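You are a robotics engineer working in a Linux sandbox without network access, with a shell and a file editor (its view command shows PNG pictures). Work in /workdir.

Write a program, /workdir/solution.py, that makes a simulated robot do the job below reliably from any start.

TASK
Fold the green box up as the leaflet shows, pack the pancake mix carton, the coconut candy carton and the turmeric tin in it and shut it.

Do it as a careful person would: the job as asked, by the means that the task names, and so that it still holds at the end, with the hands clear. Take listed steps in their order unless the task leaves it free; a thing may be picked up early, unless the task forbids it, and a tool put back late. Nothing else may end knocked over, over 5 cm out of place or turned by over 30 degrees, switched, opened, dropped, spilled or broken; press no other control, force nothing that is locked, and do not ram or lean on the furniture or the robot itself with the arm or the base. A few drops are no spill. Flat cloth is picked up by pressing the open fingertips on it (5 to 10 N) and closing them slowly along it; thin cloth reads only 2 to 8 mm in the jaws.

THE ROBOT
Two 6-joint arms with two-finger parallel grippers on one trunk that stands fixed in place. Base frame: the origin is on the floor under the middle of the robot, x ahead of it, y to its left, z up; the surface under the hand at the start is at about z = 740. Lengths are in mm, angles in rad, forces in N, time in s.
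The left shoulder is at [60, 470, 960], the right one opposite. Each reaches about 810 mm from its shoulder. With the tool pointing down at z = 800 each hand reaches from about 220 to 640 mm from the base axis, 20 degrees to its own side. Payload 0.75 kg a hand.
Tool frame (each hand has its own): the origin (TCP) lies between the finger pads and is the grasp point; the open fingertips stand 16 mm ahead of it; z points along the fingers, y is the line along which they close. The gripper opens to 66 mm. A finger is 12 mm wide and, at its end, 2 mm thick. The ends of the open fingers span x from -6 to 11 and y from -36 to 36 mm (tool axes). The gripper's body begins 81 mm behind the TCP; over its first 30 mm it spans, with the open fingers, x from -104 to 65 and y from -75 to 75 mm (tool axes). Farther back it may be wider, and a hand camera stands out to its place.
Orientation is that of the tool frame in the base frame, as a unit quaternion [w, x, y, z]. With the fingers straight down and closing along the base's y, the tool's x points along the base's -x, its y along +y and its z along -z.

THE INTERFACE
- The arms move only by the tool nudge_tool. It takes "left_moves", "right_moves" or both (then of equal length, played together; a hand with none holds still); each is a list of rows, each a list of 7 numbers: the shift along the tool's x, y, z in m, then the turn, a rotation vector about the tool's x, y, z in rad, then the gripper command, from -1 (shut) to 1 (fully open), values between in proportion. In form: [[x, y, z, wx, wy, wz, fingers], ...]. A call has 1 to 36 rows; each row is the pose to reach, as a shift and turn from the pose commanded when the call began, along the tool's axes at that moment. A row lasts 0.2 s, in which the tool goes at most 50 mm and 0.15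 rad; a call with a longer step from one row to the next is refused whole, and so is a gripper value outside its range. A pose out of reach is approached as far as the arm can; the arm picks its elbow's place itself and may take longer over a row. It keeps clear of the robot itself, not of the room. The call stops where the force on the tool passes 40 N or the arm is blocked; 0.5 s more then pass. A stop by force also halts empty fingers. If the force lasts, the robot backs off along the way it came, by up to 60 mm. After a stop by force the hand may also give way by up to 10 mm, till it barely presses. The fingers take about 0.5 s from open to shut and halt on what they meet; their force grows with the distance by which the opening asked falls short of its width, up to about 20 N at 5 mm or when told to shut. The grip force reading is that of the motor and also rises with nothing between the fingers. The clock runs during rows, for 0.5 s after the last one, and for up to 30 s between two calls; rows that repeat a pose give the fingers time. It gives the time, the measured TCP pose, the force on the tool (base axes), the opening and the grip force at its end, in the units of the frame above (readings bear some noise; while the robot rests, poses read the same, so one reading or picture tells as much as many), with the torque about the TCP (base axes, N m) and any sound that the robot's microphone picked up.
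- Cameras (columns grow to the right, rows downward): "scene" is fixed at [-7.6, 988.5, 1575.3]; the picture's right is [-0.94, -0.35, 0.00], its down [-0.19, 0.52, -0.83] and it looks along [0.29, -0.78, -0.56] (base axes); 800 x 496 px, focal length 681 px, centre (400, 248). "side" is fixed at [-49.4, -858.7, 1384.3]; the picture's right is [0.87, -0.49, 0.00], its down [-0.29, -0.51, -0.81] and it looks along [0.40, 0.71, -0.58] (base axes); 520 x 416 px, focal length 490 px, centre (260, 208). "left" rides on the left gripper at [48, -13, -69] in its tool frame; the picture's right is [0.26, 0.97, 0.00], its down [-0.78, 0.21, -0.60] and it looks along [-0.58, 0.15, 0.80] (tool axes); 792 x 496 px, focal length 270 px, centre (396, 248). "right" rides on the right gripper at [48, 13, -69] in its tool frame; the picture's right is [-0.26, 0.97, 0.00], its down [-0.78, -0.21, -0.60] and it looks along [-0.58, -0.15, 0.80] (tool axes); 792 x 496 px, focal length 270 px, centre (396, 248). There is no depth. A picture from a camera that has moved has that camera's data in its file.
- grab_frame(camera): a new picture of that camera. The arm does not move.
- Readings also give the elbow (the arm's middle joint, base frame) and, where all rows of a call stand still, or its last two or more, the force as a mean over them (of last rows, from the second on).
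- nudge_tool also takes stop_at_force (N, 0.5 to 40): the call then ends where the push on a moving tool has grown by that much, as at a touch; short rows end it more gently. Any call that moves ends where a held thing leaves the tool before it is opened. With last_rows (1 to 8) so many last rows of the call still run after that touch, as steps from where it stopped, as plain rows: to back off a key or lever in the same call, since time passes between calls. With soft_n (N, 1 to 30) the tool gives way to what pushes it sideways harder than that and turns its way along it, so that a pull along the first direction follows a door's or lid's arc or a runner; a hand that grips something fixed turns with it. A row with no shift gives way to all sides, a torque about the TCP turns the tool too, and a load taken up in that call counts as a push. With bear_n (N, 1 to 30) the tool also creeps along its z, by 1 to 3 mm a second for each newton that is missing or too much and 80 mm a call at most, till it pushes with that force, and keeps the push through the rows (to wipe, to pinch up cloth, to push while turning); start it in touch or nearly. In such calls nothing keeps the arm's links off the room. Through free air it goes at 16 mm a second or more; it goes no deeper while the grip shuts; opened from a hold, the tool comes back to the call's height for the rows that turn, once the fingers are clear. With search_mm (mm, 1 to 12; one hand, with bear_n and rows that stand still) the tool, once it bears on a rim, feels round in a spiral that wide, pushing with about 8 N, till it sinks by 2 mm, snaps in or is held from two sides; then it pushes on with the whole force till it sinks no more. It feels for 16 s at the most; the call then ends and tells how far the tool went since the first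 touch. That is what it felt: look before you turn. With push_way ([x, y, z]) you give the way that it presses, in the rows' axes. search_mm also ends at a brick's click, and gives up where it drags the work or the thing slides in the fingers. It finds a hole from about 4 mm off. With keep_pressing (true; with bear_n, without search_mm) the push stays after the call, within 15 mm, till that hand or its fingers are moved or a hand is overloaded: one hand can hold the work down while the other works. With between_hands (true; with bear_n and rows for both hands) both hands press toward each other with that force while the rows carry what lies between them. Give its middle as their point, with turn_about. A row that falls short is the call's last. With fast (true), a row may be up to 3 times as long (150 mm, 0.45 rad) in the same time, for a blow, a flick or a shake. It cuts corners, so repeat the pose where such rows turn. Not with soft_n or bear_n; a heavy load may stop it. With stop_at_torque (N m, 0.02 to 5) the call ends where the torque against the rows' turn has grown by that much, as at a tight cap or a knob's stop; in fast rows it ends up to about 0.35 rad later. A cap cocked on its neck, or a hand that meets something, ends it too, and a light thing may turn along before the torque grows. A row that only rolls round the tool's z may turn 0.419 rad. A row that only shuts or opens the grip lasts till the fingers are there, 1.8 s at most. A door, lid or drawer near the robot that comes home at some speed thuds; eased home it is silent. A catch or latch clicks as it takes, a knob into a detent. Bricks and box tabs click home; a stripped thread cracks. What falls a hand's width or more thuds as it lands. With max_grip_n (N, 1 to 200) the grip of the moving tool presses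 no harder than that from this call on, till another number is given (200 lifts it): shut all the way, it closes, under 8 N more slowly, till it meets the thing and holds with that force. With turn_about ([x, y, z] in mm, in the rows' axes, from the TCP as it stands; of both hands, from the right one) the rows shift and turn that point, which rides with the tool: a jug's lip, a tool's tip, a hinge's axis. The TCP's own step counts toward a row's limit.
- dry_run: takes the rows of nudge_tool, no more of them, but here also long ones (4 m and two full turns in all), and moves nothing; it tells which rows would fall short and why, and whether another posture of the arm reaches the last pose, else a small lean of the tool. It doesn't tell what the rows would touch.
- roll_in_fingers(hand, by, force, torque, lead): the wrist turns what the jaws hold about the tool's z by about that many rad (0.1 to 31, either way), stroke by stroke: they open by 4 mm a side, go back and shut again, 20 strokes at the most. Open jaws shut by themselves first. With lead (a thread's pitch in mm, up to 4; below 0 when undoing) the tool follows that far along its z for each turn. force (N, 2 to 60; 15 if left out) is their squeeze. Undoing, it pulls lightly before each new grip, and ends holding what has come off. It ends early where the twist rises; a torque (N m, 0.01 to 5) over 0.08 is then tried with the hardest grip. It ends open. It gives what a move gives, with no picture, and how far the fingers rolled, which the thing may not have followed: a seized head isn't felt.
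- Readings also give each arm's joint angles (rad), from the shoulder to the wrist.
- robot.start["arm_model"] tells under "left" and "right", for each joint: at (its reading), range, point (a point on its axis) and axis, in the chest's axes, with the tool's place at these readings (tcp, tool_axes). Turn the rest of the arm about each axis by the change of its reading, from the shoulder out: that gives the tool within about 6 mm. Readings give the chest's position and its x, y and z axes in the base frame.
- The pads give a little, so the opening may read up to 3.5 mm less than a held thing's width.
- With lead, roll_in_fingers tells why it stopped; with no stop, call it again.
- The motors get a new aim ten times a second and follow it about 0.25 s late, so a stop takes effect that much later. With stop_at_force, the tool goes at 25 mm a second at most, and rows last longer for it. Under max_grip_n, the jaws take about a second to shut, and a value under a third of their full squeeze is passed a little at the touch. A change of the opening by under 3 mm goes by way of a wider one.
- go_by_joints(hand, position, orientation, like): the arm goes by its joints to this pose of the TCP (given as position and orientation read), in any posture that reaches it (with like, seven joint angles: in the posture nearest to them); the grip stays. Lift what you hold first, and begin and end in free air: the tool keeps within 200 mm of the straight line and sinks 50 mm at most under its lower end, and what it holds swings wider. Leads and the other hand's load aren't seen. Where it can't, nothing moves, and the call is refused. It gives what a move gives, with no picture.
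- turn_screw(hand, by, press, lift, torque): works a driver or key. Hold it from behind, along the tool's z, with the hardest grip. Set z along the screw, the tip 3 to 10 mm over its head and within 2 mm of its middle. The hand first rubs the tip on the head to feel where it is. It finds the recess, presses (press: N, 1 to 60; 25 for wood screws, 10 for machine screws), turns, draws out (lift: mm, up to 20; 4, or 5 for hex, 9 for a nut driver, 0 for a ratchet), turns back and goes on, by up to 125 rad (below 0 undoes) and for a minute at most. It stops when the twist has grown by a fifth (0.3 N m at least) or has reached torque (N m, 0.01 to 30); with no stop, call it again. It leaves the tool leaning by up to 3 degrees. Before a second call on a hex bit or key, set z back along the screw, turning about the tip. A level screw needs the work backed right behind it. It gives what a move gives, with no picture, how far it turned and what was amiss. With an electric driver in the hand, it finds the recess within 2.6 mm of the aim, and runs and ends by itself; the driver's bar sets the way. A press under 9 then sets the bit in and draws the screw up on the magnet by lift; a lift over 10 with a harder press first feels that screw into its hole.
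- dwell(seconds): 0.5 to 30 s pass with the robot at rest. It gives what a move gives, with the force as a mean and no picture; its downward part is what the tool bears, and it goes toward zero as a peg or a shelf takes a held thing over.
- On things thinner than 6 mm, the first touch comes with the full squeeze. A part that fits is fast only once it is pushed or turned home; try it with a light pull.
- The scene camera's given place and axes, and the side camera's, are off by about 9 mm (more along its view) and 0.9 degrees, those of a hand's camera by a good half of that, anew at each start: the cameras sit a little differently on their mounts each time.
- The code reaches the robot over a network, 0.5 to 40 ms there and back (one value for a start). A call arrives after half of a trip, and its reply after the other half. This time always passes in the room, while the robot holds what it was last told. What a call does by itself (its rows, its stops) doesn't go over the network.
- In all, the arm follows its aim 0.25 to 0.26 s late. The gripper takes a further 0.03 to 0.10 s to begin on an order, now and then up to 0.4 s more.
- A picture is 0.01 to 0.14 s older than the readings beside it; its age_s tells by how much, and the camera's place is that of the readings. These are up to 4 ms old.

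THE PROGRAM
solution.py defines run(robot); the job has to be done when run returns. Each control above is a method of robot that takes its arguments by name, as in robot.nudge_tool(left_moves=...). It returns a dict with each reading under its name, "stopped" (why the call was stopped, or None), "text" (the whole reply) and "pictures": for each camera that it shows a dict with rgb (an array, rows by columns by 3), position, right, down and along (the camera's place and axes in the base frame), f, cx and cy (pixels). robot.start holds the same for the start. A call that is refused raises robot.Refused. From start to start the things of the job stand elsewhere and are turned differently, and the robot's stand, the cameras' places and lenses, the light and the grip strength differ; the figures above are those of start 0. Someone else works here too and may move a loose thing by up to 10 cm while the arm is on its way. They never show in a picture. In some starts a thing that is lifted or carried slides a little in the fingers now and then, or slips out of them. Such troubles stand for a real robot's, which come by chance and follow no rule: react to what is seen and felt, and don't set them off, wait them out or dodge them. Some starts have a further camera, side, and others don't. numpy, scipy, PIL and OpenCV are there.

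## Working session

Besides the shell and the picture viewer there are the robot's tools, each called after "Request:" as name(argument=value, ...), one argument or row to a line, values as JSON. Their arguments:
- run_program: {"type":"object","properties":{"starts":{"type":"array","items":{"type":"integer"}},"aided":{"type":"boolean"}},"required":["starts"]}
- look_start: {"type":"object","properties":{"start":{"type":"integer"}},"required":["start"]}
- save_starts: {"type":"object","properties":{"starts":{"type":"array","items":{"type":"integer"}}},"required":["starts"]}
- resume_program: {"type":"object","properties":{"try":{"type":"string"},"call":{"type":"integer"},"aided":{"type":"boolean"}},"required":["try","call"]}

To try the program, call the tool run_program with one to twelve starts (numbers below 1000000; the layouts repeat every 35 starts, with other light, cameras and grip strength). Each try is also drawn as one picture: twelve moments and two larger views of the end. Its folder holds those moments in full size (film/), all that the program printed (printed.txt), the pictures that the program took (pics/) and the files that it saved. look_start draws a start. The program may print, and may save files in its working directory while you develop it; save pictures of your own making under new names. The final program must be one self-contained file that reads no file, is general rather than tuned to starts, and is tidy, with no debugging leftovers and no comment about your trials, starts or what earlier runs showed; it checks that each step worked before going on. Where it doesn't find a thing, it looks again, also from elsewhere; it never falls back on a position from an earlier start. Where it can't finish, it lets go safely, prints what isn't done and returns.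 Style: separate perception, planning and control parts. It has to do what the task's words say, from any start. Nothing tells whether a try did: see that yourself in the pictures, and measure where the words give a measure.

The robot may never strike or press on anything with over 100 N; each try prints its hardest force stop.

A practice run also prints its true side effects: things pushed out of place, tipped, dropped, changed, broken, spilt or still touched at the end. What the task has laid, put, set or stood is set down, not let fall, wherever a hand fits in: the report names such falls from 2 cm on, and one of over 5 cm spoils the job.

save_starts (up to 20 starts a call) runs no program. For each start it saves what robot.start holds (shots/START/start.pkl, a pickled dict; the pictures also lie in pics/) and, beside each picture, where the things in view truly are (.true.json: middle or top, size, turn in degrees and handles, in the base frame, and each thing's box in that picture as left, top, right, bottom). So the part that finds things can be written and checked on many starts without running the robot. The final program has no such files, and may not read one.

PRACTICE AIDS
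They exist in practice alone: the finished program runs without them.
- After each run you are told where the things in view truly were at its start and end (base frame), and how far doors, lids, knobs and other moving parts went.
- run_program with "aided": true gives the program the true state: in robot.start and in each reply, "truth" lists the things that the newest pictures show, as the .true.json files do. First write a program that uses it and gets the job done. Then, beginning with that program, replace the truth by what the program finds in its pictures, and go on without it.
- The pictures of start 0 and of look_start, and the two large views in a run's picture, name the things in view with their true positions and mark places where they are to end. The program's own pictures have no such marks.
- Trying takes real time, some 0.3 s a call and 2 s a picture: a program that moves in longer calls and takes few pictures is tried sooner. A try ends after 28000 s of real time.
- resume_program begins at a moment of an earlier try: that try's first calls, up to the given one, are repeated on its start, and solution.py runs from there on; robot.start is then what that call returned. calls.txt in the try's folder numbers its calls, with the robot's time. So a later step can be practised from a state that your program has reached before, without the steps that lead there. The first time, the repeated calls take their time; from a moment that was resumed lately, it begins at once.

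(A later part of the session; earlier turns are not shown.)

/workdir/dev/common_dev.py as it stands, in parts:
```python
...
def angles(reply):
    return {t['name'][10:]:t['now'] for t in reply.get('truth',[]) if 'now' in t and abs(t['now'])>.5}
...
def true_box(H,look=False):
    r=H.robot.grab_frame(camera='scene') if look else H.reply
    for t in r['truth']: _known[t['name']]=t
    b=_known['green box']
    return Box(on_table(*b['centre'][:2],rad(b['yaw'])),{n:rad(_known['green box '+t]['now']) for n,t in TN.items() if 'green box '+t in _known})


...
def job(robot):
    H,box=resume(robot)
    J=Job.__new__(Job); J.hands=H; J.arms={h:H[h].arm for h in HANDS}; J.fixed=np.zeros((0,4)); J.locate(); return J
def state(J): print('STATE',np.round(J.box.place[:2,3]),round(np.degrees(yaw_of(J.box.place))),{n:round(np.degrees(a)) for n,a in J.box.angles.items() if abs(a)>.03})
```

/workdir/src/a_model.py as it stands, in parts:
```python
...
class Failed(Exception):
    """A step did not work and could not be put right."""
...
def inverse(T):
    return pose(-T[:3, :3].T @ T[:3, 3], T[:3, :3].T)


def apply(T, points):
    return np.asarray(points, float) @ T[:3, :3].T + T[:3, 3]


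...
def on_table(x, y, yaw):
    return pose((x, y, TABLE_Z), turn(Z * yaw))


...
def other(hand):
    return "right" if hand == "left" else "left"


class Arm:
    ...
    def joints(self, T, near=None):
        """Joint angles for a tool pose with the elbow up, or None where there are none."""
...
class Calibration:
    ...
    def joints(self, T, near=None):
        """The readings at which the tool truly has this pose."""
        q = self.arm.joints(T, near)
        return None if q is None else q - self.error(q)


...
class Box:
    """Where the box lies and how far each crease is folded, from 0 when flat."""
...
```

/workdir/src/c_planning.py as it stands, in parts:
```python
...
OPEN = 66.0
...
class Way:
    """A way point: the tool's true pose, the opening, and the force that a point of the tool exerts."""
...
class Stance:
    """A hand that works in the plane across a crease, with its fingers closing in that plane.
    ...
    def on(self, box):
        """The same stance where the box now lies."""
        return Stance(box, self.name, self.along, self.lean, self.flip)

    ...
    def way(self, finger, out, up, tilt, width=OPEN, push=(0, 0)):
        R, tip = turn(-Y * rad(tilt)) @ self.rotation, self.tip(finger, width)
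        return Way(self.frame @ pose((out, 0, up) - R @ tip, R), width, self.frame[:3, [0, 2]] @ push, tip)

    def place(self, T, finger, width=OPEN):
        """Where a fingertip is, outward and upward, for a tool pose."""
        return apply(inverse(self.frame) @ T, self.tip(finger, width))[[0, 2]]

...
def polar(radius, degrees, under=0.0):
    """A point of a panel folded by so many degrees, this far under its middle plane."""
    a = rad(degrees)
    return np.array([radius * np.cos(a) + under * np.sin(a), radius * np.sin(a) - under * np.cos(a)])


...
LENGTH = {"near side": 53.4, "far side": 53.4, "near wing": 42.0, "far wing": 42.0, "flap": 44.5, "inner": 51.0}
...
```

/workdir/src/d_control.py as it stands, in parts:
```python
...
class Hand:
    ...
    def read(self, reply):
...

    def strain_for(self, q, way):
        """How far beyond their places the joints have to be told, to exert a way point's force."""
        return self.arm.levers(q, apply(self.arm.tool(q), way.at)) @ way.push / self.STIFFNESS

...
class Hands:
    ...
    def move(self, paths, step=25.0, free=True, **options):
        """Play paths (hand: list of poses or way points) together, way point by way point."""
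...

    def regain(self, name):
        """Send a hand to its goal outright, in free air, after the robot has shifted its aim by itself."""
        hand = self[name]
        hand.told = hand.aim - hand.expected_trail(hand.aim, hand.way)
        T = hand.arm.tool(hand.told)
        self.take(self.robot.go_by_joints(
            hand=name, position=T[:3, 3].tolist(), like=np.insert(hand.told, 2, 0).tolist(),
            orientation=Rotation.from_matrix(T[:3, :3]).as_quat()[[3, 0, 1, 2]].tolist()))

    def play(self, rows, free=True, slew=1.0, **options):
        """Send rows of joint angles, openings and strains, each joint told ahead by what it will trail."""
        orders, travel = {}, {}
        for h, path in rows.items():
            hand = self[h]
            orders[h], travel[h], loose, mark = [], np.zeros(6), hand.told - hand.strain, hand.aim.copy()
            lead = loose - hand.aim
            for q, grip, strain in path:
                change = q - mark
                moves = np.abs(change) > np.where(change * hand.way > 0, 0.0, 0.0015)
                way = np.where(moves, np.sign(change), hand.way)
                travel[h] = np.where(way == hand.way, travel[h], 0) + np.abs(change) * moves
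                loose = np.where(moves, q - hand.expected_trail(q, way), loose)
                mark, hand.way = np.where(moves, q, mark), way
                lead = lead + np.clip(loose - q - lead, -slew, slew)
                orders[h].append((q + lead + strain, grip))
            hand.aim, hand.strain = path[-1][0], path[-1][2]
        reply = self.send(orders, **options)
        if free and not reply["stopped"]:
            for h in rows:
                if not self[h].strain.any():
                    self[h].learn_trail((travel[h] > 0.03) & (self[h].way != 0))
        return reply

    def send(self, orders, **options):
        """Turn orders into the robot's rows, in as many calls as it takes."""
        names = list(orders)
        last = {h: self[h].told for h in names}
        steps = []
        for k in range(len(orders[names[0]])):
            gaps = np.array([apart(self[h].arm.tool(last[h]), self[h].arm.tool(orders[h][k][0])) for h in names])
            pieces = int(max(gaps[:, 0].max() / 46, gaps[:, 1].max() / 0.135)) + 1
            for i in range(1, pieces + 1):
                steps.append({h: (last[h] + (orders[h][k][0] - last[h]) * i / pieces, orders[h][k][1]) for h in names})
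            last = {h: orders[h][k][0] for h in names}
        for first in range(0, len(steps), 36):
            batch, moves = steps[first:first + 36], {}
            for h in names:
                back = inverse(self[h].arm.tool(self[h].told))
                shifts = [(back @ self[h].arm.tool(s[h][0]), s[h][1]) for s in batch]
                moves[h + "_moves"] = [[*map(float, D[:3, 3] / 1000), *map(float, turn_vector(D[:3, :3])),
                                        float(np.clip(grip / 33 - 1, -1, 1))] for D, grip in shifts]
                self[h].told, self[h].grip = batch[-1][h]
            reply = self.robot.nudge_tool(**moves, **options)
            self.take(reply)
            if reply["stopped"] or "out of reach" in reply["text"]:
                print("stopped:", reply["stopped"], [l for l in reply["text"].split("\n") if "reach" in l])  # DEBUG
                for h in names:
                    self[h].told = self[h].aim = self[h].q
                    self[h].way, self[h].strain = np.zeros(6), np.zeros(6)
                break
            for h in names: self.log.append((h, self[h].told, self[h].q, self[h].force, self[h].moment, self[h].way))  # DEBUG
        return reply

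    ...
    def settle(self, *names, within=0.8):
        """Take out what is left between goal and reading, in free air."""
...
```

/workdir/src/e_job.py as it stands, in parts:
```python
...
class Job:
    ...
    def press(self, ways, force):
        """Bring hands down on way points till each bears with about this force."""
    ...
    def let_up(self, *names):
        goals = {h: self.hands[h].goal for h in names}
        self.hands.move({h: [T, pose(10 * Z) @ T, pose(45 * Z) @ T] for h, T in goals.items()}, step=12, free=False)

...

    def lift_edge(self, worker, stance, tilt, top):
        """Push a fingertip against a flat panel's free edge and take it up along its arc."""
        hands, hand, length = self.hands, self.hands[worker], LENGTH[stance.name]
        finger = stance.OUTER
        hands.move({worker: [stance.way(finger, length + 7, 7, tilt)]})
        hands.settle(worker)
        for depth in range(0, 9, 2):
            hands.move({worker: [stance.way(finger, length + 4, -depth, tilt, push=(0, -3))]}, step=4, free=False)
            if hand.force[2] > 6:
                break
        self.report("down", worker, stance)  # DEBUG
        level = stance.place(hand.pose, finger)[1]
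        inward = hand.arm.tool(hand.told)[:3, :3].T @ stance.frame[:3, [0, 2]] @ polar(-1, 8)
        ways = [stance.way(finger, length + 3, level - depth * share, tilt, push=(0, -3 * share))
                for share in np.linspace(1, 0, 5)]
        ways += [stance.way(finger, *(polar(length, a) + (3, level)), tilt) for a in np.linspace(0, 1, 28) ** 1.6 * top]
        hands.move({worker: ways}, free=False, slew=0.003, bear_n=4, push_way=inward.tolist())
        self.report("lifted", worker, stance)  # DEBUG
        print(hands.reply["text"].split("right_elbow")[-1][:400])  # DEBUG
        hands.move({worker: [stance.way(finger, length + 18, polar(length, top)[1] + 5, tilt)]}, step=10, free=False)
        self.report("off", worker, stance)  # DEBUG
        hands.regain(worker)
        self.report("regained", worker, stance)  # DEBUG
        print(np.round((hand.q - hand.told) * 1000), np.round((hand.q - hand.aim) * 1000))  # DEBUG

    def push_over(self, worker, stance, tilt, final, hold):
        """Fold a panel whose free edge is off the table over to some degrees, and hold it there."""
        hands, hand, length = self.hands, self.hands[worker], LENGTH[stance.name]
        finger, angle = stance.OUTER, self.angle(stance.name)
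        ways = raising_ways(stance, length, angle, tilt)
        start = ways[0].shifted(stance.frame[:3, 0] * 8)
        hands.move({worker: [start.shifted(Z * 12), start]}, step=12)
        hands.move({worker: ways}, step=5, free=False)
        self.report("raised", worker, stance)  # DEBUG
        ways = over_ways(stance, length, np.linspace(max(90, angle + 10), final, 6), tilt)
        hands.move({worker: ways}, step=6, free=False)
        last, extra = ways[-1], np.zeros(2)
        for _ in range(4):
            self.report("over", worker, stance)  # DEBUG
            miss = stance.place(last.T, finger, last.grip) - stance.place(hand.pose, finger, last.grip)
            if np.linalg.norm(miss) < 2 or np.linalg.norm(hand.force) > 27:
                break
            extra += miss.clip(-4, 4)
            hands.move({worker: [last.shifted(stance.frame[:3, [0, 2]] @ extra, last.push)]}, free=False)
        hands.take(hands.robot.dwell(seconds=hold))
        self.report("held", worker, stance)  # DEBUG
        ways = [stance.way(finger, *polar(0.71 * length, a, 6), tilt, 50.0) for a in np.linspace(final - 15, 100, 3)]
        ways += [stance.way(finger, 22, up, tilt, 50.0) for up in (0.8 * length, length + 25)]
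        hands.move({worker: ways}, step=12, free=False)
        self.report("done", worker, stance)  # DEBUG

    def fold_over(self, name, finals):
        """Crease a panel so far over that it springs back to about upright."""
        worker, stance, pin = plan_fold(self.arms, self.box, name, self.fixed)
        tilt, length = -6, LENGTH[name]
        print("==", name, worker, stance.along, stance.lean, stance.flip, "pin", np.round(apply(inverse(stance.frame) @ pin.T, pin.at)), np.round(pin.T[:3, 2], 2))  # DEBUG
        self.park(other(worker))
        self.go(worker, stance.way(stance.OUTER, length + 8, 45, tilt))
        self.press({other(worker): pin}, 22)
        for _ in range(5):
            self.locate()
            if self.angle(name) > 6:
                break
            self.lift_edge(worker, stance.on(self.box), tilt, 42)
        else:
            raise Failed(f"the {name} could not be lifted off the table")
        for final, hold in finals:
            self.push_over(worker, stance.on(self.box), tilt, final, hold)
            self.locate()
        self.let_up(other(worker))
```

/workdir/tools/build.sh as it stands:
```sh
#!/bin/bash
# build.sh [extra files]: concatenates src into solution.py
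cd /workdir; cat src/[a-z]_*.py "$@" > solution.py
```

Request:
resume_program(
  try="runs/023_start12",
  call=46,
  aided=true,
)

```text
start 12: the program ran to its end; ended at 139 s after 38 calls; force stops 0; side effects: kit box is still touched; picture: runs/028_start12/film.png
truly, at the start (base frame, mm): green box middle [459.0, 78.0, 741.0], turned -175.0 degrees; pancake mix carton middle [408.0, -432.0, 752.0], turned -172.0 degrees; green box inside top [459.0, 76.0, 743.0], turned -175.0 degrees; coconut candy carton middle [631.0, 349.0, 750.0], turned -27.0 degrees; turmeric tin middle [300.0, 374.0, 751.0], turned -114.0 degrees; green box right back ear middle [353.0, -55.0, 741.0], turned to 0.0 degrees (shut 90.0, open 0.0); green box right lid wing middle [374.0, -176.0, 741.0], turned to 0.0 degrees (shut 90.0, open 0.0); green box back wall middle [470.0, -45.0, 741.0], turned to -0.0 degrees (shut 90.0, open 0.0); green box right front ear middle [330.0, 189.0, 741.0], turned to -0.0 degrees (shut 90.0, open 0.0); green box right side middle [341.0, 67.0, 741.0], turned to 0.0 degrees (shut 90.0, open 0.0); green box lid middle [481.0, -162.0, 741.0], turned to 0.0 degrees (shut 90.0, open 0.0); green box inner wall middle [441.0, 260.0, 741.0], turned to -0.0 degrees (shut 90.0, open 0.0); green box wall top middle [444.0, 230.0, 741.0], turned to -0.0 degrees (shut 90.0, open 0.0); green box front wall middle [447.0, 201.0, 741.0], turned to -0.0 degrees (shut 90.0, open 0.0); green box lid flap middle [492.0, -275.0, 741.0], turned to 0.0 degrees (shut 90.0, open 0.0); green box left back ear middle [588.0, -33.0, 741.0], turned to 0.0 degrees (shut 90.0, open 0.0)
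truly, at the end (base frame, mm): green box middle [427.0, 54.0, 741.0], turned -173.0 degrees; pancake mix carton middle [408.0, -432.0, 752.0], turned -172.0 degrees; green box inside top [427.0, 52.0, 743.0], turned -173.0 degrees; coconut candy carton middle [631.0, 349.0, 750.0], turned -27.0 degrees; turmeric tin middle [300.0, 374.0, 751.0], turned -114.0 degrees; green box left side middle [544.0, 69.0, 742.0], turned to 0.9 degrees (shut 90.0, open 0.0); green box left front ear middle [528.0, 191.0, 742.0], turned to 0.0 degrees (shut 90.0, open 0.0); green box right side middle [310.0, 38.0, 742.0], turned to 0.1 degrees (shut 90.0, open 0.0); green box back wall middle [443.0, -68.0, 741.0], turned to 0.1 degrees (shut 90.0, open 0.0); green box front wall middle [411.0, 176.0, 742.0], turned to 0.5 degrees (shut 90.0, open 0.0); green box right back ear middle [326.0, -83.0, 742.0], turned to 0.1 degrees (shut 90.0, open 0.0); green box left back ear middle [560.0, -52.0, 742.0], turned to 0.0 degrees (shut 90.0, open 0.0); green box right front ear middle [294.0, 160.0, 742.0], turned to 0.0 degrees (shut 90.0, open 0.0); green box inner wall middle [403.0, 235.0, 743.0], turned to -0.0 degrees (shut 90.0, open 0.0); leaflet middle [771.0, 62.0, 873.0], turned -83.0 degrees; green box lid middle [458.0, -185.0, 742.0], turned to -0.0 degrees (shut 90.0, open 0.0)
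truly, parts that move: green box right back ear turns from 90 (shut) to 0 (open) degrees: 0 at the start, 0 to 0.1 on the way, 0.1 at the end; green box right lid wing turns from 90 (shut) to 0 (open) degrees: 0 at the start, 0 to 0 on the way, 0 at the end; green box back wall turns from 90 (shut) to 0 (open) degrees: -0 at the start, -0 to 0.1 on the way, 0.1 at the end; green box right front ear turns from 90 (shut) to 0 (open) degrees: -0 at the start, -0 to -0 on the way, 0 at the end; green box right side turns from 90 (shut) to 0 (open) degrees: 0 at the start, 0 to 0.1 on the way, 0.1 at the end; green box lid turns from 90 (shut) to 0 (open) degrees: 0 at the start, -0.1 to 0 on the way, -0 at the end; green box inner wall turns from 90 (shut) to 0 (open) degrees: -0 at the start, -0 to -0 on the way, -0 at the end; green box wall top turns from 90 (shut) to 0 (open) degrees: -0 at the start, -0 to 0.6 on the way, 0.5 at the end
[-2.   3.7 25. ]
-- 8 4 7 3 10 -6
edge w42 g2.9 tip [53.5  1.5] r,u 53.5 1.5 F [3. 5.] ang 0.0 [-1.  1.]
   pin [-3. 26.]
load w38 g4.1 tip [53.   1.7] r,u 53.0 1.6 F [9. 7.] ang 0.1 [-1.  1.]
   pin [-3. 26.]
lift w38 g6.1 tip [53.   4.4] r,u 53.2 1.3 F [15. -4.] ang 3.3 [-5.  6.]
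   pin [-6. 27.]
9 w38.3 g5.6 tip [52.9  6.6] r,u 53.3 1.4 F [15. -4.] ang 5.6 [-5.  6.]
10 w38.6 g5.8 tip [52.9  7.4] r,u 53.4 1.0 F [17. -3.] ang 6.9 [-5.  6.]
11 w38.6 g5.7 tip [52.6 10.1] r,u 53.5 1.6 F [15. -4.] ang 9.1 [-5.  6.]
12 w38.6 g6.3 tip [52.1 11.7] r,u 53.4 1.4 F [16. -4.] ang 11.2 [-5.  6.]
13 w38.3 g5.7 tip [52.  11.9] r,u 53.4 1.3 F [14. -4.] ang 11.5 [-5.  6.]
14 w37.7 g0.2 tip [51.4 14.6] r,u 52.7 8.8 F [ 8. -1.] ang 6.4 [-5.  6.]
15 w20.9 g0.1 tip [30.6 15. ] r,u 30.6 15.0 F [ 5. -3.] ang 0.0 [-5.  6.]
rest 0.0
-- 8 4 10 5 10 -6
edge w44 g4.9 tip [53.8  1.7] r,u 53.8 1.6 F [8. 5.] ang 0.1 [-1.  0.]
   pin [-6. 26.]
load w38 g8.4 tip [52.7  1.8] r,u 52.7 1.8 F [22.  7.] ang 0.0 [-1.  0.]
   pin [-8. 27.]
lift w36 g7.5 tip [53.   4.1] r,u 53.1 1.3 F [20. -4.] ang 3.0 [-5.  6.]
   pin [-10.  28.]
9 w33.6 g7.6 tip [53.   6.5] r,u 53.4 1.4 F [17. -2.] ang 5.5 [-6.  7.]
10 w31.3 g7.6 tip [52.6  7.8] r,u 53.2 1.4 F [18. -3.] ang 6.9 [-6.  7.]
11 w31.6 g7.6 tip [52.2  9.3] r,u 53.0 1.2 F [18. -3.] ang 8.8 [-6.  7.]
12 w30.7 g7.5 tip [51.5 13.7] r,u 53.3 1.6 F [20. -3.] ang 13.2 [-6.  7.]
13 w27.8 g7.6 tip [50.6 16.3] r,u 53.1 2.0 F [19. -3.] ang 15.7 [-6.  7.]
14 w19.7 g0.0 tip [28.2 16.6] r,u 28.4 16.2 F [ 3. -0.] ang 0.8 [-6.  7.]
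rest 0.9
```

```bash
cd /workdir; cat > dev/e12.py <<'EOF'
def trial(J,worker,stance,tilt,w,ff,top=10):
    hands, hand, length = J.hands, J.hands[worker], LENGTH[stance.name]
    J.box=true_box(hands); stance=stance.on(J.box); finger=-1
    print('--',tilt,w,ff)
    hands.move({worker: [stance.way(finger, length + 10, 7, tilt,0)]},max_grip_n=200)
    hands.settle(worker)
    for depth in range(0, 9, 2):
        hands.move({worker: [stance.way(finger, length + 6, -depth, tilt,0, push=(0, -3))]}, step=4, free=False)
        if hand.force[2] > 6: break
    level = stance.place(hand.pose, finger,0)[1]
    def W(a,up=0,f=0,g=0,grip=w):
        v=stance.way(finger,*(polar(length,a)+(6,level+up)),tilt,0,push=polar(-g,a)+(0,-f)); v.grip=grip; return v
    d=-depth-level
    def rep(t):
        b=true_box(hands); a=b.angles[stance.name]; S2=stance.on(b); p=S2.place(hand.pose,finger,hand.width); sh=apply(inverse(stance.frame)@S2.frame,[0,0,0])
        print(t,'w%.0f g%.1f'%(hand.width,hands.reply[worker+'_gripper_force']),np.round(p,1),'r,u %.1f %.1f'%(p@(np.cos(a),np.sin(a)),p@(-np.sin(a),np.cos(a))),'F',np.round(hand.force),'ang %.1f'%np.degrees(a),np.round(sh[:2]))
    rep('down')
    hands.move({worker:[W(0,d,3,0,w*s) for s in np.linspace(.2,1,5)]+[W(0,d,3,ff*s) for s in (.3,.6,1)]},free=False); rep('edge')
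    ways=[W(0,d*s,3*s,ff) for s in np.linspace(1,0,4)]+[W(a,0,0,ff) for a in np.linspace(0,1,10)**1.2*top]
    hands.move({worker:ways},free=False,slew=.003); rep('lift')
    for a in np.arange(top+3,40,3.):
        hands.move({worker:[W(a-1.5,0,0,ff),W(a,0,0,ff)]},free=False,slew=.003); rep(a)
        if a>14 and true_box(hands).angles[stance.name]<.07: break
    hands.move({worker: [Way(hand.goal,0),stance.way(finger, length + 14, polar(length, a)[1] + 5, tilt,0)]}, step=10, free=False)
    return np.degrees(true_box(hands).angles[stance.name])
def run(robot):
    J=job(robot); S=Stance(J.box,'far side',25,-40,-1); g=J.hands['right']
    for a in [(2,24,3),(2,30,5)]:
        r=trial(J,'left',S,*a); print('rest',r)
        if r>2.5 or J.hands['right'].force[2]<10: break
EOF
tools/build.sh dev/common_dev.py dev/e12.py; N=3 python3 tools/mock.py runs/023_start12 46 | cut -c1-150 | head -3
```

```text
16.0 w30 g0.1 [33.7  5.9] r,u 33.7 5.9 F [-2.  2.  1.] ang 0.0 [0. 0.]
rest 0.0
```

Request:
resume_program(
  try="runs/023_start12",
  call=46,
  aided=true,
)

```text
start 12: the program ran to its end; ended at 103 s after 12 calls; force stops 1, the hardest at 40 N; side effects: none; picture: runs/029_start12/film.png
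truly, at the start (base frame, mm): green box middle [459.0, 78.0, 741.0], turned -175.0 degrees; pancake mix carton middle [408.0, -432.0, 752.0], turned -172.0 degrees; green box inside top [459.0, 76.0, 743.0], turned -175.0 degrees; coconut candy carton middle [631.0, 349.0, 750.0], turned -27.0 degrees; turmeric tin middle [300.0, 374.0, 751.0], turned -114.0 degrees; green box right back ear middle [353.0, -55.0, 741.0], turned to 0.0 degrees (shut 90.0, open 0.0); green box right lid wing middle [374.0, -176.0, 741.0], turned to 0.0 degrees (shut 90.0, open 0.0); green box back wall middle [470.0, -45.0, 741.0], turned to -0.0 degrees (shut 90.0, open 0.0); green box right front ear middle [330.0, 189.0, 741.0], turned to -0.0 degrees (shut 90.0, open 0.0); green box right side middle [341.0, 67.0, 741.0], turned to 0.0 degrees (shut 90.0, open 0.0); green box lid middle [481.0, -162.0, 741.0], turned to 0.0 degrees (shut 90.0, open 0.0); green box inner wall middle [441.0, 260.0, 741.0], turned to -0.0 degrees (shut 90.0, open 0.0); green box wall top middle [444.0, 230.0, 741.0], turned to -0.0 degrees (shut 90.0, open 0.0); green box front wall middle [447.0, 201.0, 741.0], turned to -0.0 degrees (shut 90.0, open 0.0); green box lid flap middle [492.0, -275.0, 741.0], turned to 0.0 degrees (shut 90.0, open 0.0); green box left back ear middle [588.0, -33.0, 741.0], turned to 0.0 degrees (shut 90.0, open 0.0)
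truly, at the end (base frame, mm): green box middle [420.0, 40.0, 742.0], turned -176.0 degrees; pancake mix carton middle [408.0, -432.0, 752.0], turned -172.0 degrees; green box inside top [420.0, 39.0, 743.0], turned -176.0 degrees; coconut candy carton middle [631.0, 349.0, 750.0], turned -27.0 degrees; turmeric tin middle [300.0, 374.0, 751.0], turned -114.0 degrees; green box left side middle [538.0, 49.0, 742.0], turned to -0.1 degrees (shut 90.0, open 0.0); green box left front ear middle [529.0, 171.0, 742.0], turned to 0.1 degrees (shut 90.0, open 0.0); green box right side middle [302.0, 32.0, 742.0], turned to 0.2 degrees (shut 90.0, open 0.0); green box back wall middle [428.0, -83.0, 742.0], turned to -0.0 degrees (shut 90.0, open 0.0); green box front wall middle [411.0, 163.0, 742.0], turned to 0.1 degrees (shut 90.0, open 0.0); green box wall top middle [409.0, 193.0, 742.0], turned to 0.5 degrees (shut 90.0, open 0.0); green box left back ear middle [546.0, -74.0, 742.0], turned to 0.2 degrees (shut 90.0, open 0.0); green box right back ear middle [311.0, -90.0, 742.0], turned to 0.1 degrees (shut 90.0, open 0.0); green box right front ear middle [293.0, 154.0, 742.0], turned to 0.1 degrees (shut 90.0, open 0.0); leaflet middle [771.0, 62.0, 873.0], turned -83.0 degrees; green box inner wall middle [407.0, 223.0, 742.0], turned to -0.0 degrees (shut 90.0, open 0.0)
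truly, parts that move: green box right back ear turns from 90 (shut) to 0 (open) degrees: 0 at the start, 0 to 0.1 on the way, 0.1 at the end; green box right lid wing turns from 90 (shut) to 0 (open) degrees: 0 at the start, 0 to 0 on the way, 0 at the end; green box back wall turns from 90 (shut) to 0 (open) degrees: -0 at the start, -0 to 0.1 on the way, -0 at the end; green box right front ear turns from 90 (shut) to 0 (open) degrees: -0 at the start, -0 to 0.1 on the way, 0.1 at the end; green box right side turns from 90 (shut) to 0 (open) degrees: 0 at the start, 0 to 0.2 on the way, 0.2 at the end; green box lid turns from 90 (shut) to 0 (open) degrees: 0 at the start, 0 to 0 on the way, 0 at the end; green box inner wall turns from 90 (shut) to 0 (open) degrees: -0 at the start, -0 to -0 on the way, -0 at the end; green box wall top turns from 90 (shut) to 0 (open) degrees: -0 at the start, -0 to 0.6 on the way, 0.5 at the end
-- 2 24 3
down w0 g24.7 [62.8  1.3] r,u 62.8 1.3 F [-11.   8.  12.] ang 0.0 [0. 0.]
stopped: stopped in row 5 (right hand): the force on the tool passed its limit at 40 N (the readings are from after the stop); the commanded pose is now the measured one []
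edge w24 g0.1 [57.5  2.4] r,u 57.5 2.2 F [-2.  1. -0.] ang 0.2 [-3. -3.]
lift w24 g0.0 [55.2  7.1] r,u 55.2 7.2 F [ 6. -3. -2.] ang -0.1 [-17.  -6.]
13.0 w24 g0.0 [56.7 14.4] r,u 56.7 14.5 F [ 6. -2. -2.] ang -0.1 [-17.  -6.]
16.0 w24 g0.0 [56.6 18.7] r,u 56.6 18.7 F [ 5. -2. -2.] ang -0.1 [-17.  -6.]
rest -0.1
```

```bash
cd /workdir; cat > dev/e11.py <<'EOF'
def trial(J,worker,stance,tilt,top,P,P2,ff):
    hands, hand, length = J.hands, J.hands[worker], LENGTH[stance.name]
    J.box=true_box(hands); stance=stance.on(J.box); finger=1
    print('--',top,P,P2,ff,tilt)
    hands.move({worker: [stance.way(finger, length + 7, 7, tilt)]},max_grip_n=200)
    hands.settle(worker)
    for depth in range(0, 9, 2):
        hands.move({worker: [stance.way(finger, length + 3, -depth, tilt, push=(0, -3))]}, step=4, free=False)
        if hand.force[2] > 6: break
    level = stance.place(hand.pose, finger)[1]; f0=hand.force[2]
    def W(a,up=0,f=0,g=0,r=3):
        w=stance.way(finger,*(polar(length,a)+(r,level+up)),tilt,push=polar(-g,a)+(0,-f)); w.grip=0; return w
    hand.grip=0; d=-depth-level
    rep=lambda t:J.report('%s w%.0f g%.1f'%(t,hand.width,hands.reply[worker+'_gripper_force']),worker,stance)
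    hands.move({worker:[W(0,d,3)]*7},free=False,max_grip_n=P); rep('edge')
    ways=[W(0,d*s,3*s,ff*(1-s)) for s in np.linspace(1,0,4)]+[W(a,0,0,ff) for a in np.linspace(0,1,8)**1.2*7]
    hands.move({worker:ways},free=False,slew=.003,max_grip_n=P2); rep('lift')
    a=7
    for a in np.arange(11,top,4.):
        hands.move({worker:[W(a-2,0,0,ff),W(a,0,0,ff)]},free=False,slew=.003); rep(a)
        if a>14 and true_box(hands).angles[stance.name]<.07: break
    hand.grip=66
    hands.move({worker: [Way(hand.goal,66),stance.way(finger, length + 12, polar(length, a)[1] + 10, tilt)]}, step=10, free=False,max_grip_n=200)
    return np.degrees(true_box(hands).angles[stance.name])
def run(robot):
    J=job(robot); S=Stance(J.box,'far side',25,-40,-1); g=J.hands['right']
    for a in [(-6,7,3,4,2),(-6,32,3,5,2)]*3:
        r=trial(J,'left',S,*a); print('rest',r)
        if r>2.5 or J.hands['right'].force[2]<10: break
EOF
tools/build.sh dev/common_dev.py dev/e11.py; N=3 python3 tools/mock.py runs/023_start12 46 | cut -c1-150 | head -3
```

```text
15.0 w0 g0.1 tip [19.5 10.7] r,u 19.5 10.7 F [-2.  1.] ang 0.0 [0. 0.]
rest 0.0
```

Request:
resume_program(
  try="runs/023_start12",
  call=46,
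  aided=true,
)

```text
start 12: the program ran to its end; ended at 159 s after 43 calls; force stops 0; side effects: kit box is still touched; picture: runs/030_start12/film.png
truly, at the start (base frame, mm): green box middle [459.0, 78.0, 741.0], turned -175.0 degrees; pancake mix carton middle [408.0, -432.0, 752.0], turned -172.0 degrees; green box inside top [459.0, 76.0, 743.0], turned -175.0 degrees; coconut candy carton middle [631.0, 349.0, 750.0], turned -27.0 degrees; turmeric tin middle [300.0, 374.0, 751.0], turned -114.0 degrees; green box right back ear middle [353.0, -55.0, 741.0], turned to 0.0 degrees (shut 90.0, open 0.0); green box right lid wing middle [374.0, -176.0, 741.0], turned to 0.0 degrees (shut 90.0, open 0.0); green box back wall middle [470.0, -45.0, 741.0], turned to -0.0 degrees (shut 90.0, open 0.0); green box right front ear middle [330.0, 189.0, 741.0], turned to -0.0 degrees (shut 90.0, open 0.0); green box right side middle [341.0, 67.0, 741.0], turned to 0.0 degrees (shut 90.0, open 0.0); green box lid middle [481.0, -162.0, 741.0], turned to 0.0 degrees (shut 90.0, open 0.0); green box inner wall middle [441.0, 260.0, 741.0], turned to -0.0 degrees (shut 90.0, open 0.0); green box wall top middle [444.0, 230.0, 741.0], turned to -0.0 degrees (shut 90.0, open 0.0); green box front wall middle [447.0, 201.0, 741.0], turned to -0.0 degrees (shut 90.0, open 0.0); green box lid flap middle [492.0, -275.0, 741.0], turned to 0.0 degrees (shut 90.0, open 0.0); green box left back ear middle [588.0, -33.0, 741.0], turned to 0.0 degrees (shut 90.0, open 0.0)
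truly, at the end (base frame, mm): green box middle [425.0, 53.0, 741.0], turned -172.0 degrees; pancake mix carton middle [408.0, -432.0, 752.0], turned -172.0 degrees; green box inside top [426.0, 52.0, 743.0], turned -172.0 degrees; coconut candy carton middle [631.0, 349.0, 750.0], turned -27.0 degrees; turmeric tin middle [300.0, 374.0, 751.0], turned -114.0 degrees; green box left side middle [542.0, 69.0, 747.0], turned to 12.1 degrees (shut 90.0, open 0.0); green box left front ear middle [525.0, 190.0, 747.0], turned to 0.1 degrees (shut 90.0, open 0.0); green box right side middle [308.0, 38.0, 742.0], turned to 0.1 degrees (shut 90.0, open 0.0); green box back wall middle [442.0, -69.0, 741.0], turned to 0.1 degrees (shut 90.0, open 0.0); green box front wall middle [409.0, 176.0, 742.0], turned to 0.3 degrees (shut 90.0, open 0.0); green box right back ear middle [325.0, -84.0, 742.0], turned to 0.1 degrees (shut 90.0, open 0.0); green box wall top middle [405.0, 205.0, 742.0], turned to 0.6 degrees (shut 90.0, open 0.0); green box left back ear middle [558.0, -52.0, 747.0], turned to 0.0 degrees (shut 90.0, open 0.0); green box right front ear middle [292.0, 159.0, 742.0], turned to 0.2 degrees (shut 90.0, open 0.0); green box inner wall middle [401.0, 234.0, 742.0], turned to -0.0 degrees (shut 90.0, open 0.0); leaflet middle [771.0, 62.0, 873.0], turned -83.0 degrees
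truly, parts that move: green box right back ear turns from 90 (shut) to 0 (open) degrees: 0 at the start, 0 to 0.1 on the way, 0.1 at the end; green box right lid wing turns from 90 (shut) to 0 (open) degrees: 0 at the start, 0 to 0 on the way, 0 at the end; green box back wall turns from 90 (shut) to 0 (open) degrees: -0 at the start, -0 to 0.1 on the way, 0.1 at the end; green box right front ear turns from 90 (shut) to 0 (open) degrees: -0 at the start, -0 to 0.2 on the way, 0.2 at the end; green box right side turns from 90 (shut) to 0 (open) degrees: 0 at the start, 0 to 0.1 on the way, 0.1 at the end; green box lid turns from 90 (shut) to 0 (open) degrees: 0 at the start, -0.1 to 0 on the way, -0.1 at the end; green box inner wall turns from 90 (shut) to 0 (open) degrees: -0 at the start, -0 to -0 on the way, -0 at the end; green box wall top turns from 90 (shut) to 0 (open) degrees: -0 at the start, -0 to 0.6 on the way, 0.6 at the end
-- 7 3 4 2 -6
edge w50 g2.0 tip [54.   1.8] r,u 54.0 1.8 F [4. 7.] ang 0.0 [0. 0.]
lift w46 g5.2 tip [53.4  2. ] r,u 53.4 1.5 F [15. -3.] ang 0.5 [-3.  3.]
rest 0.7
-- 32 3 5 2 -6
edge w52 g1.6 tip [53.   1.6] r,u 53.0 0.9 F [5. 7.] ang 0.7 [-0. -1.]
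lift w50 g4.7 tip [52.9  1.8] r,u 52.9 1.0 F [12. -3.] ang 0.8 [-3.  3.]
11.0 w50 g3.9 tip [52.8  4.8] r,u 53.0 0.9 F [11. -4.] ang 4.2 [-3.  3.]
15.0 w50 g4.1 tip [51.6  9.4] r,u 52.4 0.9 F [14. -6.] ang 9.3 [-3.  3.]
19.0 w50 g4.5 tip [52.4 13.2] r,u 54.0 0.6 F [13. -6.] ang 13.5 [-5.  4.]
23.0 w48 g0.0 tip [45.7 20.1] r,u 45.7 19.9 F [ 5. -3.] ang 0.2 [-5.  5.]
rest 0.2
-- 7 3 4 2 -6
edge w50 g2.4 tip [53.7  1.7] r,u 53.7 1.6 F [3. 6.] ang 0.1 [-0. -1.]
lift w47 g4.9 tip [52.7  3.5] r,u 52.8 1.6 F [13. -3.] ang 2.1 [-1.  2.]
rest 2.2
-- 32 3 5 2 -6
edge w45 g3.6 tip [53.2  1.6] r,u 53.2 -0.4 F [7. 4.] ang 2.2 [-1.  0.]
lift w43 g4.2 tip [52.9  3.4] r,u 53.0 -0.4 F [13. -4.] ang 4.1 [-2.  1.]
11.0 w43 g5.0 tip [52.1  8.2] r,u 52.7 -0.6 F [13. -4.] ang 9.6 [-2.  1.]
15.0 w43 g4.8 tip [52.2 12.2] r,u 53.6 -0.8 F [13. -4.] ang 14.0 [-3.  3.]
19.0 w42 g4.1 tip [51.7 14.3] r,u 53.6 -1.0 F [11. -6.] ang 16.5 [-3.  3.]
23.0 w42 g3.4 tip [49.7 20.4] r,u 53.7 -0.8 F [10. -6.] ang 23.1 [-3.  3.]
27.0 w38 g3.2 tip [46.3 27.8] r,u 54.0 -1.0 F [11. -4.] ang 32.0 [-3.  3.]
31.0 w38 g2.6 tip [44.1 31. ] r,u 53.9 -1.0 F [11. -5.] ang 36.2 [-3.  3.]
rest 12.1
```

```bash
cd /workdir
python3 - <<'EOF'
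p='src/e_job.py'; s=open(p).read()
i=s.index('    def lift_edge('); j=s.index('    def push_over(')
s=s[:i]+'''    def catch_edge(self, worker, stance, tilt):
        """Stand the outer fingertip on the table by a panel's free edge and shut it softly against the edge.

        Gives the height at which the fingertip reads, or None where it met no edge.
        """
        hands, hand, length = self.hands, self.hands[worker], LENGTH[stance.name]
        for depth in range(0, 11, 2):
            way = stance.way(stance.OUTER, length + 4, -depth, tilt, push=(0, -3))
            hands.move({worker: [way]}, step=4, free=False)
            if hand.force[2] > 6:
                break
        hands.set_grip(worker, 0.0, 7, 3)
        self.report("edge w%.0f" % hand.width, worker, stance)  # DEBUG
        out, level = stance.place(hand.pose, stance.OUTER, hand.width)
        return level if out > length - 7 and hand.width > 20 else None

    def lift_edge(self, worker, stance, tilt, top):
        """Lift a flat panel's free edge by friction, so far that its crease takes a set.

        The very tip holds little, so it first raises the edge by what the crease's own friction keeps up,
        and then takes a lower hold.
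        """
        hands, hand, length = self.hands, self.hands[worker], LENGTH[stance.name]

        def holding(angle, up):
            way = stance.way(stance.OUTER, *(polar(length, angle) + (4, up)), tilt, push=polar(-2, angle))
            way.grip = 0.0
            return way

        hands.move({worker: [stance.way(stance.OUTER, length + 8, 7, tilt)]})
        hands.settle(worker)
        level = self.catch_edge(worker, stance, tilt)
        if level is not None:
            hand.restart_from(holding(0, level - 7))
            up = level - 4
            for _ in range(18):
                hands.move({worker: [holding(0, up)]}, step=1.0, free=False, slew=0.012)
                risen = stance.place(hand.pose, stance.OUTER, hand.width)[1] - level
                print(round(up - level, 1), round(risen, 1), hand.force[2], end=" | ")  # DEBUG
                if risen > 0.034 * length:
                    break
                up += 0.7 + 0.35 * np.clip(hand.force[2], 0, 6)
            self.report("\\nrisen", worker, stance)  # DEBUG
            hands.set_grip(worker, OPEN, 2, 200)
            level = self.catch_edge(worker, stance, tilt)
        if level is not None:
            hand.restart_from(holding(0, level - 5))
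            ways = [holding(0, level - 3)] + [holding(a, level) for a in np.linspace(0, top, 22)]
            hands.move({worker: ways}, step=3, free=False, slew=0.008, max_grip_n=5)
            self.report("lifted w%.0f" % hand.width, worker, stance)  # DEBUG
        hands.set_grip(worker, OPEN, 1, 200)
        hands.move({worker: [stance.way(stance.OUTER, length + 10, 30, tilt)]}, step=12, free=False)

'''+s[j:]
s=s.replace("self.lift_edge(worker, stance.on(self.box), tilt, 42)","self.lift_edge(worker, stance.on(self.box), tilt, 40)")
s=s.replace("self.press({other(worker): pin}, 22)","self.press({other(worker): pin}, 21)")
open(p,'w').write(s)
p='src/d_control.py'; s=open(p).read()
i=s.index('    def regain('); j=s.index('    def play(')
s=s[:i]+'''    def set_grip(self, name, width, rows, force):
        """Move the fingers alone, with no more than some force, for so many rows."""
        return self.send({name: [(self[name].told, width)] * rows}, max_grip_n=force)

'''+s[j:]
s=s.replace('''    def strain_for(''','''    def restart_from(self, way):
        """Let the next path begin at a way point, so that the joints take up their friction as from there."""
        self.aim = self.calibration.joints(way.T, self.aim)

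    def strain_for(''')
s=s.replace('''                    self[h].way, self[h].strain = np.zeros(6), np.zeros(6)
                break''','''                    self[h].way, self[h].strain = np.zeros(6), np.zeros(6)
                raise Failed("stopped")''')
open(p,'w').write(s)
EOF
cat > dev/e10.py <<'EOF'
def run(robot):
    J=job(robot)
    J.let_up('right')
    if os.environ.get('MOCK'):
        Job.locate=lambda s:None; J.box=Box(on_table(425,40,np.pi),{'far side':.3,'near side':.3}); Job.catch_edge=lambda *a:1.; J.lift_edge('left',Stance(J.box,'near side',0,10,-1),-6,42)
    J.fold_over('far side',[(125,25),(158,4)]); state(J)
    J.fold_over('near side',[(158,10)]); state(J)
EOF
sed -i 's/        self.park(other(worker))\n        self.go(worker, stance.way/XX/' src/e_job.py; tools/build.sh dev/common_dev.py dev/e10.py; N=3 python3 tools/mock.py runs/023_start12 46 | cut -c1-150
```

```text
mock time 2 calls 2Traceback (most recent call last):
  File "/workdir/tools/mock.py", line 38, in <module>
    with contextlib.redirect_stdout(out): S.run(R)
                                          ~~~~~^^^
  File "/workdir/solution.py", line 1170, in run
    Job.locate=lambda s:None; J.box=Box(on_table(425,40,np.pi),{'far side':.3,'near side':.3}); Job.catch_edge=lambda *a:1.; J.lift_edge('left',Stance(J.box,'near side',0,10,-1),-6,42)
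                                                                                                                             ~~~~~~~~~~~^^^^^^^^^^^^^^^^^^^^^^^^^^^^^^^^^^^^^^^^^^^^^^^^
  File "/workdir/solution.py", line 987, in lift_edge
    hands.move({worker: [stance.way(stance.OUTER, length + 8, 7, tilt)]})
    ~~~~~~~~~~^^^^^^^^^^^^^^^^^^^^^^^^^^^^^^^^^^^^^^^^^^^^^^^^^^^^^^^^^^^
  File "/workdir/solution.py", line 789, in move
    raise Failed(f"the {h} hand cannot reach {np.round(way.T[:3, 3])}")
solution.Failed: the left hand cannot reach [303.  32. 769.]
```

Request:
resume_program(
  try="runs/023_start12",
  call=46,
  aided=true,
)

```text
start 12: the program crashed; ended at 314 s after 117 calls; force stops 1, the hardest at 40 N; side effects: none; picture: runs/031_start12/film.png
truly, at the start (base frame, mm): green box middle [459.0, 78.0, 741.0], turned -175.0 degrees; pancake mix carton middle [408.0, -432.0, 752.0], turned -172.0 degrees; green box inside top [459.0, 76.0, 743.0], turned -175.0 degrees; coconut candy carton middle [631.0, 349.0, 750.0], turned -27.0 degrees; turmeric tin middle [300.0, 374.0, 751.0], turned -114.0 degrees; green box right back ear middle [353.0, -55.0, 741.0], turned to 0.0 degrees (shut 90.0, open 0.0); green box right lid wing middle [374.0, -176.0, 741.0], turned to 0.0 degrees (shut 90.0, open 0.0); green box back wall middle [470.0, -45.0, 741.0], turned to -0.0 degrees (shut 90.0, open 0.0); green box right front ear middle [330.0, 189.0, 741.0], turned to -0.0 degrees (shut 90.0, open 0.0); green box right side middle [341.0, 67.0, 741.0], turned to 0.0 degrees (shut 90.0, open 0.0); green box lid middle [481.0, -162.0, 741.0], turned to 0.0 degrees (shut 90.0, open 0.0); green box inner wall middle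 [441.0, 260.0, 741.0], turned to -0.0 degrees (shut 90.0, open 0.0); green box wall top middle [444.0, 230.0, 741.0], turned to -0.0 degrees (shut 90.0, open 0.0); green box front wall middle [447.0, 201.0, 741.0], turned to -0.0 degrees (shut 90.0, open 0.0); green box lid flap middle [492.0, -275.0, 741.0], turned to 0.0 degrees (shut 90.0, open 0.0); green box left back ear middle [588.0, -33.0, 741.0], turned to 0.0 degrees (shut 90.0, open 0.0)
truly, at the end (base frame, mm): green box middle [449.0, 59.0, 741.0], turned -173.0 degrees; pancake mix carton middle [408.0, -432.0, 752.0], turned -172.0 degrees; green box inside top [449.0, 57.0, 743.0], turned -173.0 degrees; coconut candy carton middle [631.0, 349.0, 750.0], turned -27.0 degrees; turmeric tin middle [300.0, 374.0, 751.0], turned -114.0 degrees; green box right side middle [333.0, 44.0, 749.0], turned to 17.3 degrees (shut 90.0, open 0.0); green box left side middle [538.0, 70.0, 768.0], turned to 93.9 degrees (shut 90.0, open 0.0); green box front wall middle [433.0, 181.0, 742.0], turned to 0.1 degrees (shut 90.0, open 0.0); green box left front ear middle [543.0, 187.0, 769.0], turned to -41.8 degrees (shut 90.0, open 0.0); green box right back ear middle [348.0, -77.0, 749.0], turned to 0.0 degrees (shut 90.0, open 0.0); green box wall top middle [430.0, 211.0, 742.0], turned to 0.3 degrees (shut 90.0, open 0.0); green box right front ear middle [318.0, 166.0, 749.0], turned to -0.0 degrees (shut 90.0, open 0.0); green box inner wall middle [426.0, 240.0, 742.0], turned to -0.0 degrees (shut 90.0, open 0.0); green box back wall middle [464.0, -64.0, 742.0], turned to 0.0 degrees (shut 90.0, open 0.0); green box left back ear middle [572.0, -41.0, 769.0], turned to -42.9 degrees (shut 90.0, open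 0.0); green box right lid wing middle [372.0, -198.0, 742.0], turned to 0.1 degrees (shut 90.0, open 0.0)
truly, parts that move: green box right back ear turns from 90 (shut) to 0 (open) degrees: 0 at the start, 0 to 0.1 on the way, 0 at the end; green box right lid wing turns from 90 (shut) to 0 (open) degrees: 0 at the start, 0 to 0.2 on the way, 0.1 at the end; green box back wall turns from 90 (shut) to 0 (open) degrees: -0 at the start, -0 to 0.1 on the way, 0 at the end; green box right front ear turns from 90 (shut) to 0 (open) degrees: -0 at the start, -0 to -0 on the way, -0 at the end; green box right side turns from 90 (shut) to 0 (open) degrees: 0 at the start, 0 to 32.1 on the way, 17.3 at the end; green box lid turns from 90 (shut) to 0 (open) degrees: 0 at the start, -0.1 to 0 on the way, -0 at the end; green box inner wall turns from 90 (shut) to 0 (open) degrees: -0 at the start, -0 to -0 on the way, -0 at the end; green box wall top turns from 90 (shut) to 0 (open) degrees: -0 at the start, -0 to 0.6 on the way, 0.3 at the end

STATE [427.  54.] -173 {'far side': 95, 'far front ear': -42, 'far back ear': -43}
  plan the near side 4.2
== near side right 0 -20 -1 pin [-125.  -30.    1.] [-0.03 -0.5  -0.87]
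press {'left': (array([ 3.3, -2.1, 18.9]), np.float64(17.9))}
edge w47 tip [49.8  2. ] r,u 49.8 2.0 F [ 5. 12.] ang -0.0 [-0. -1.]
-4.0 -0.1 -2.1 | -3.3 0.1 -2.3 | -2.6 0.1 -3.2 | -1.9 0.2 -3.0 | -1.2 0.4 -2.7 | -0.5 1.0 -2.3 | 0.2 1.1 -4.4 | 0.9 1.1 -2.5 | 1.6 1.3 -4.0 | 2.3 1.7 -4.1 | 3.0 1.9 -3.2 | 
risen tip [49.5  3.9] r,u 49.6 1.6 F [ 3. -3.] ang 2.6 [-0. -1.]
edge w48 tip [49.6  1.6] r,u 49.6 0.7 F [ 5. 11.] ang 1.0 [-0. -1.]
lifted w0 tip [11.9 36.4] r,u 11.9 36.4 F [ 0. -2.] ang 0.0 [-1. -1.]
edge w44 tip [50.1  1.6] r,u 50.1 1.6 F [ 6. 11.] ang -0.0 [0. 0.]
-4.0 0.2 -2.1 | -3.3 0.2 -1.3 | -2.6 0.5 -2.1 | -1.9 0.6 -3.0 | -1.2 0.6 -2.9 | -0.5 0.8 -2.7 | 0.2 1.2 -2.6 | 0.9 1.4 -3.0 | 1.6 1.5 -3.2 | 2.3 2.1 -3.4 | 
risen tip [49.2  3.7] r,u 49.3 1.6 F [ 4. -3.] ang 2.5 [-0. -1.]
edge w41 tip [49.3  1.6] r,u 49.3 0.8 F [ 7. 15.] ang 0.9 [-0. -1.]
lifted w26 tip [44.4 24.6] r,u 50.7 2.0 F [10. -4.] ang 26.8 [-2.  1.]
raised tip [42.  24.5] r,u 48.6 -1.5 F [11. -1.] ang 32.1 [0. 0.]
stopped: stopped in row 3 (left hand): the force on the tool passed its limit at 40 N (the readings are from after the stop); the commanded pose is now the measured one []
Traceback (most recent call last):
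  File "solution.py", line 1172, in run
    J.fold_over('near side',[(158,10)]); state(J)
    ~~~~~~~~~~~^^^^^^^^^^^^^^^^^^^^^^^^
  File "solution.py", line 1053, in fold_over
    self.push_over(worker, stance.on(self.box), tilt, final, hold)
    ~~~~~~~~~~~~~~^^^^^^^^^^^^^^^^^^^^^^^^^^^^^^^^^^^^^^^^^^^^^^^^
  File "solution.py", line 1021, in push_over
    hands.move({worker: ways}, step=6, free=False)
    ~~~~~~~~~~^^^^^^^^^^^^^^^^^^^^^^^^^^^^^^^^^^^^
  File "solution.py", line 793, in move
    return self.play(rows, free, **options)
           ~~~~~~~~~^^^^^^^^^^^^^^^^^^^^^^^
  File "solution.py", line 833, in play
    reply = self.send(orders, **options)
  File "solution.py", line 1123, in _saving_send
    return _save(self,_send(self,*a,**k))
                      ~~~~~^^^^^^^^^^^^^
  File "solution.py", line 866, in send
    raise Failed("stopped")
<run_path>.Failed: stopped
```

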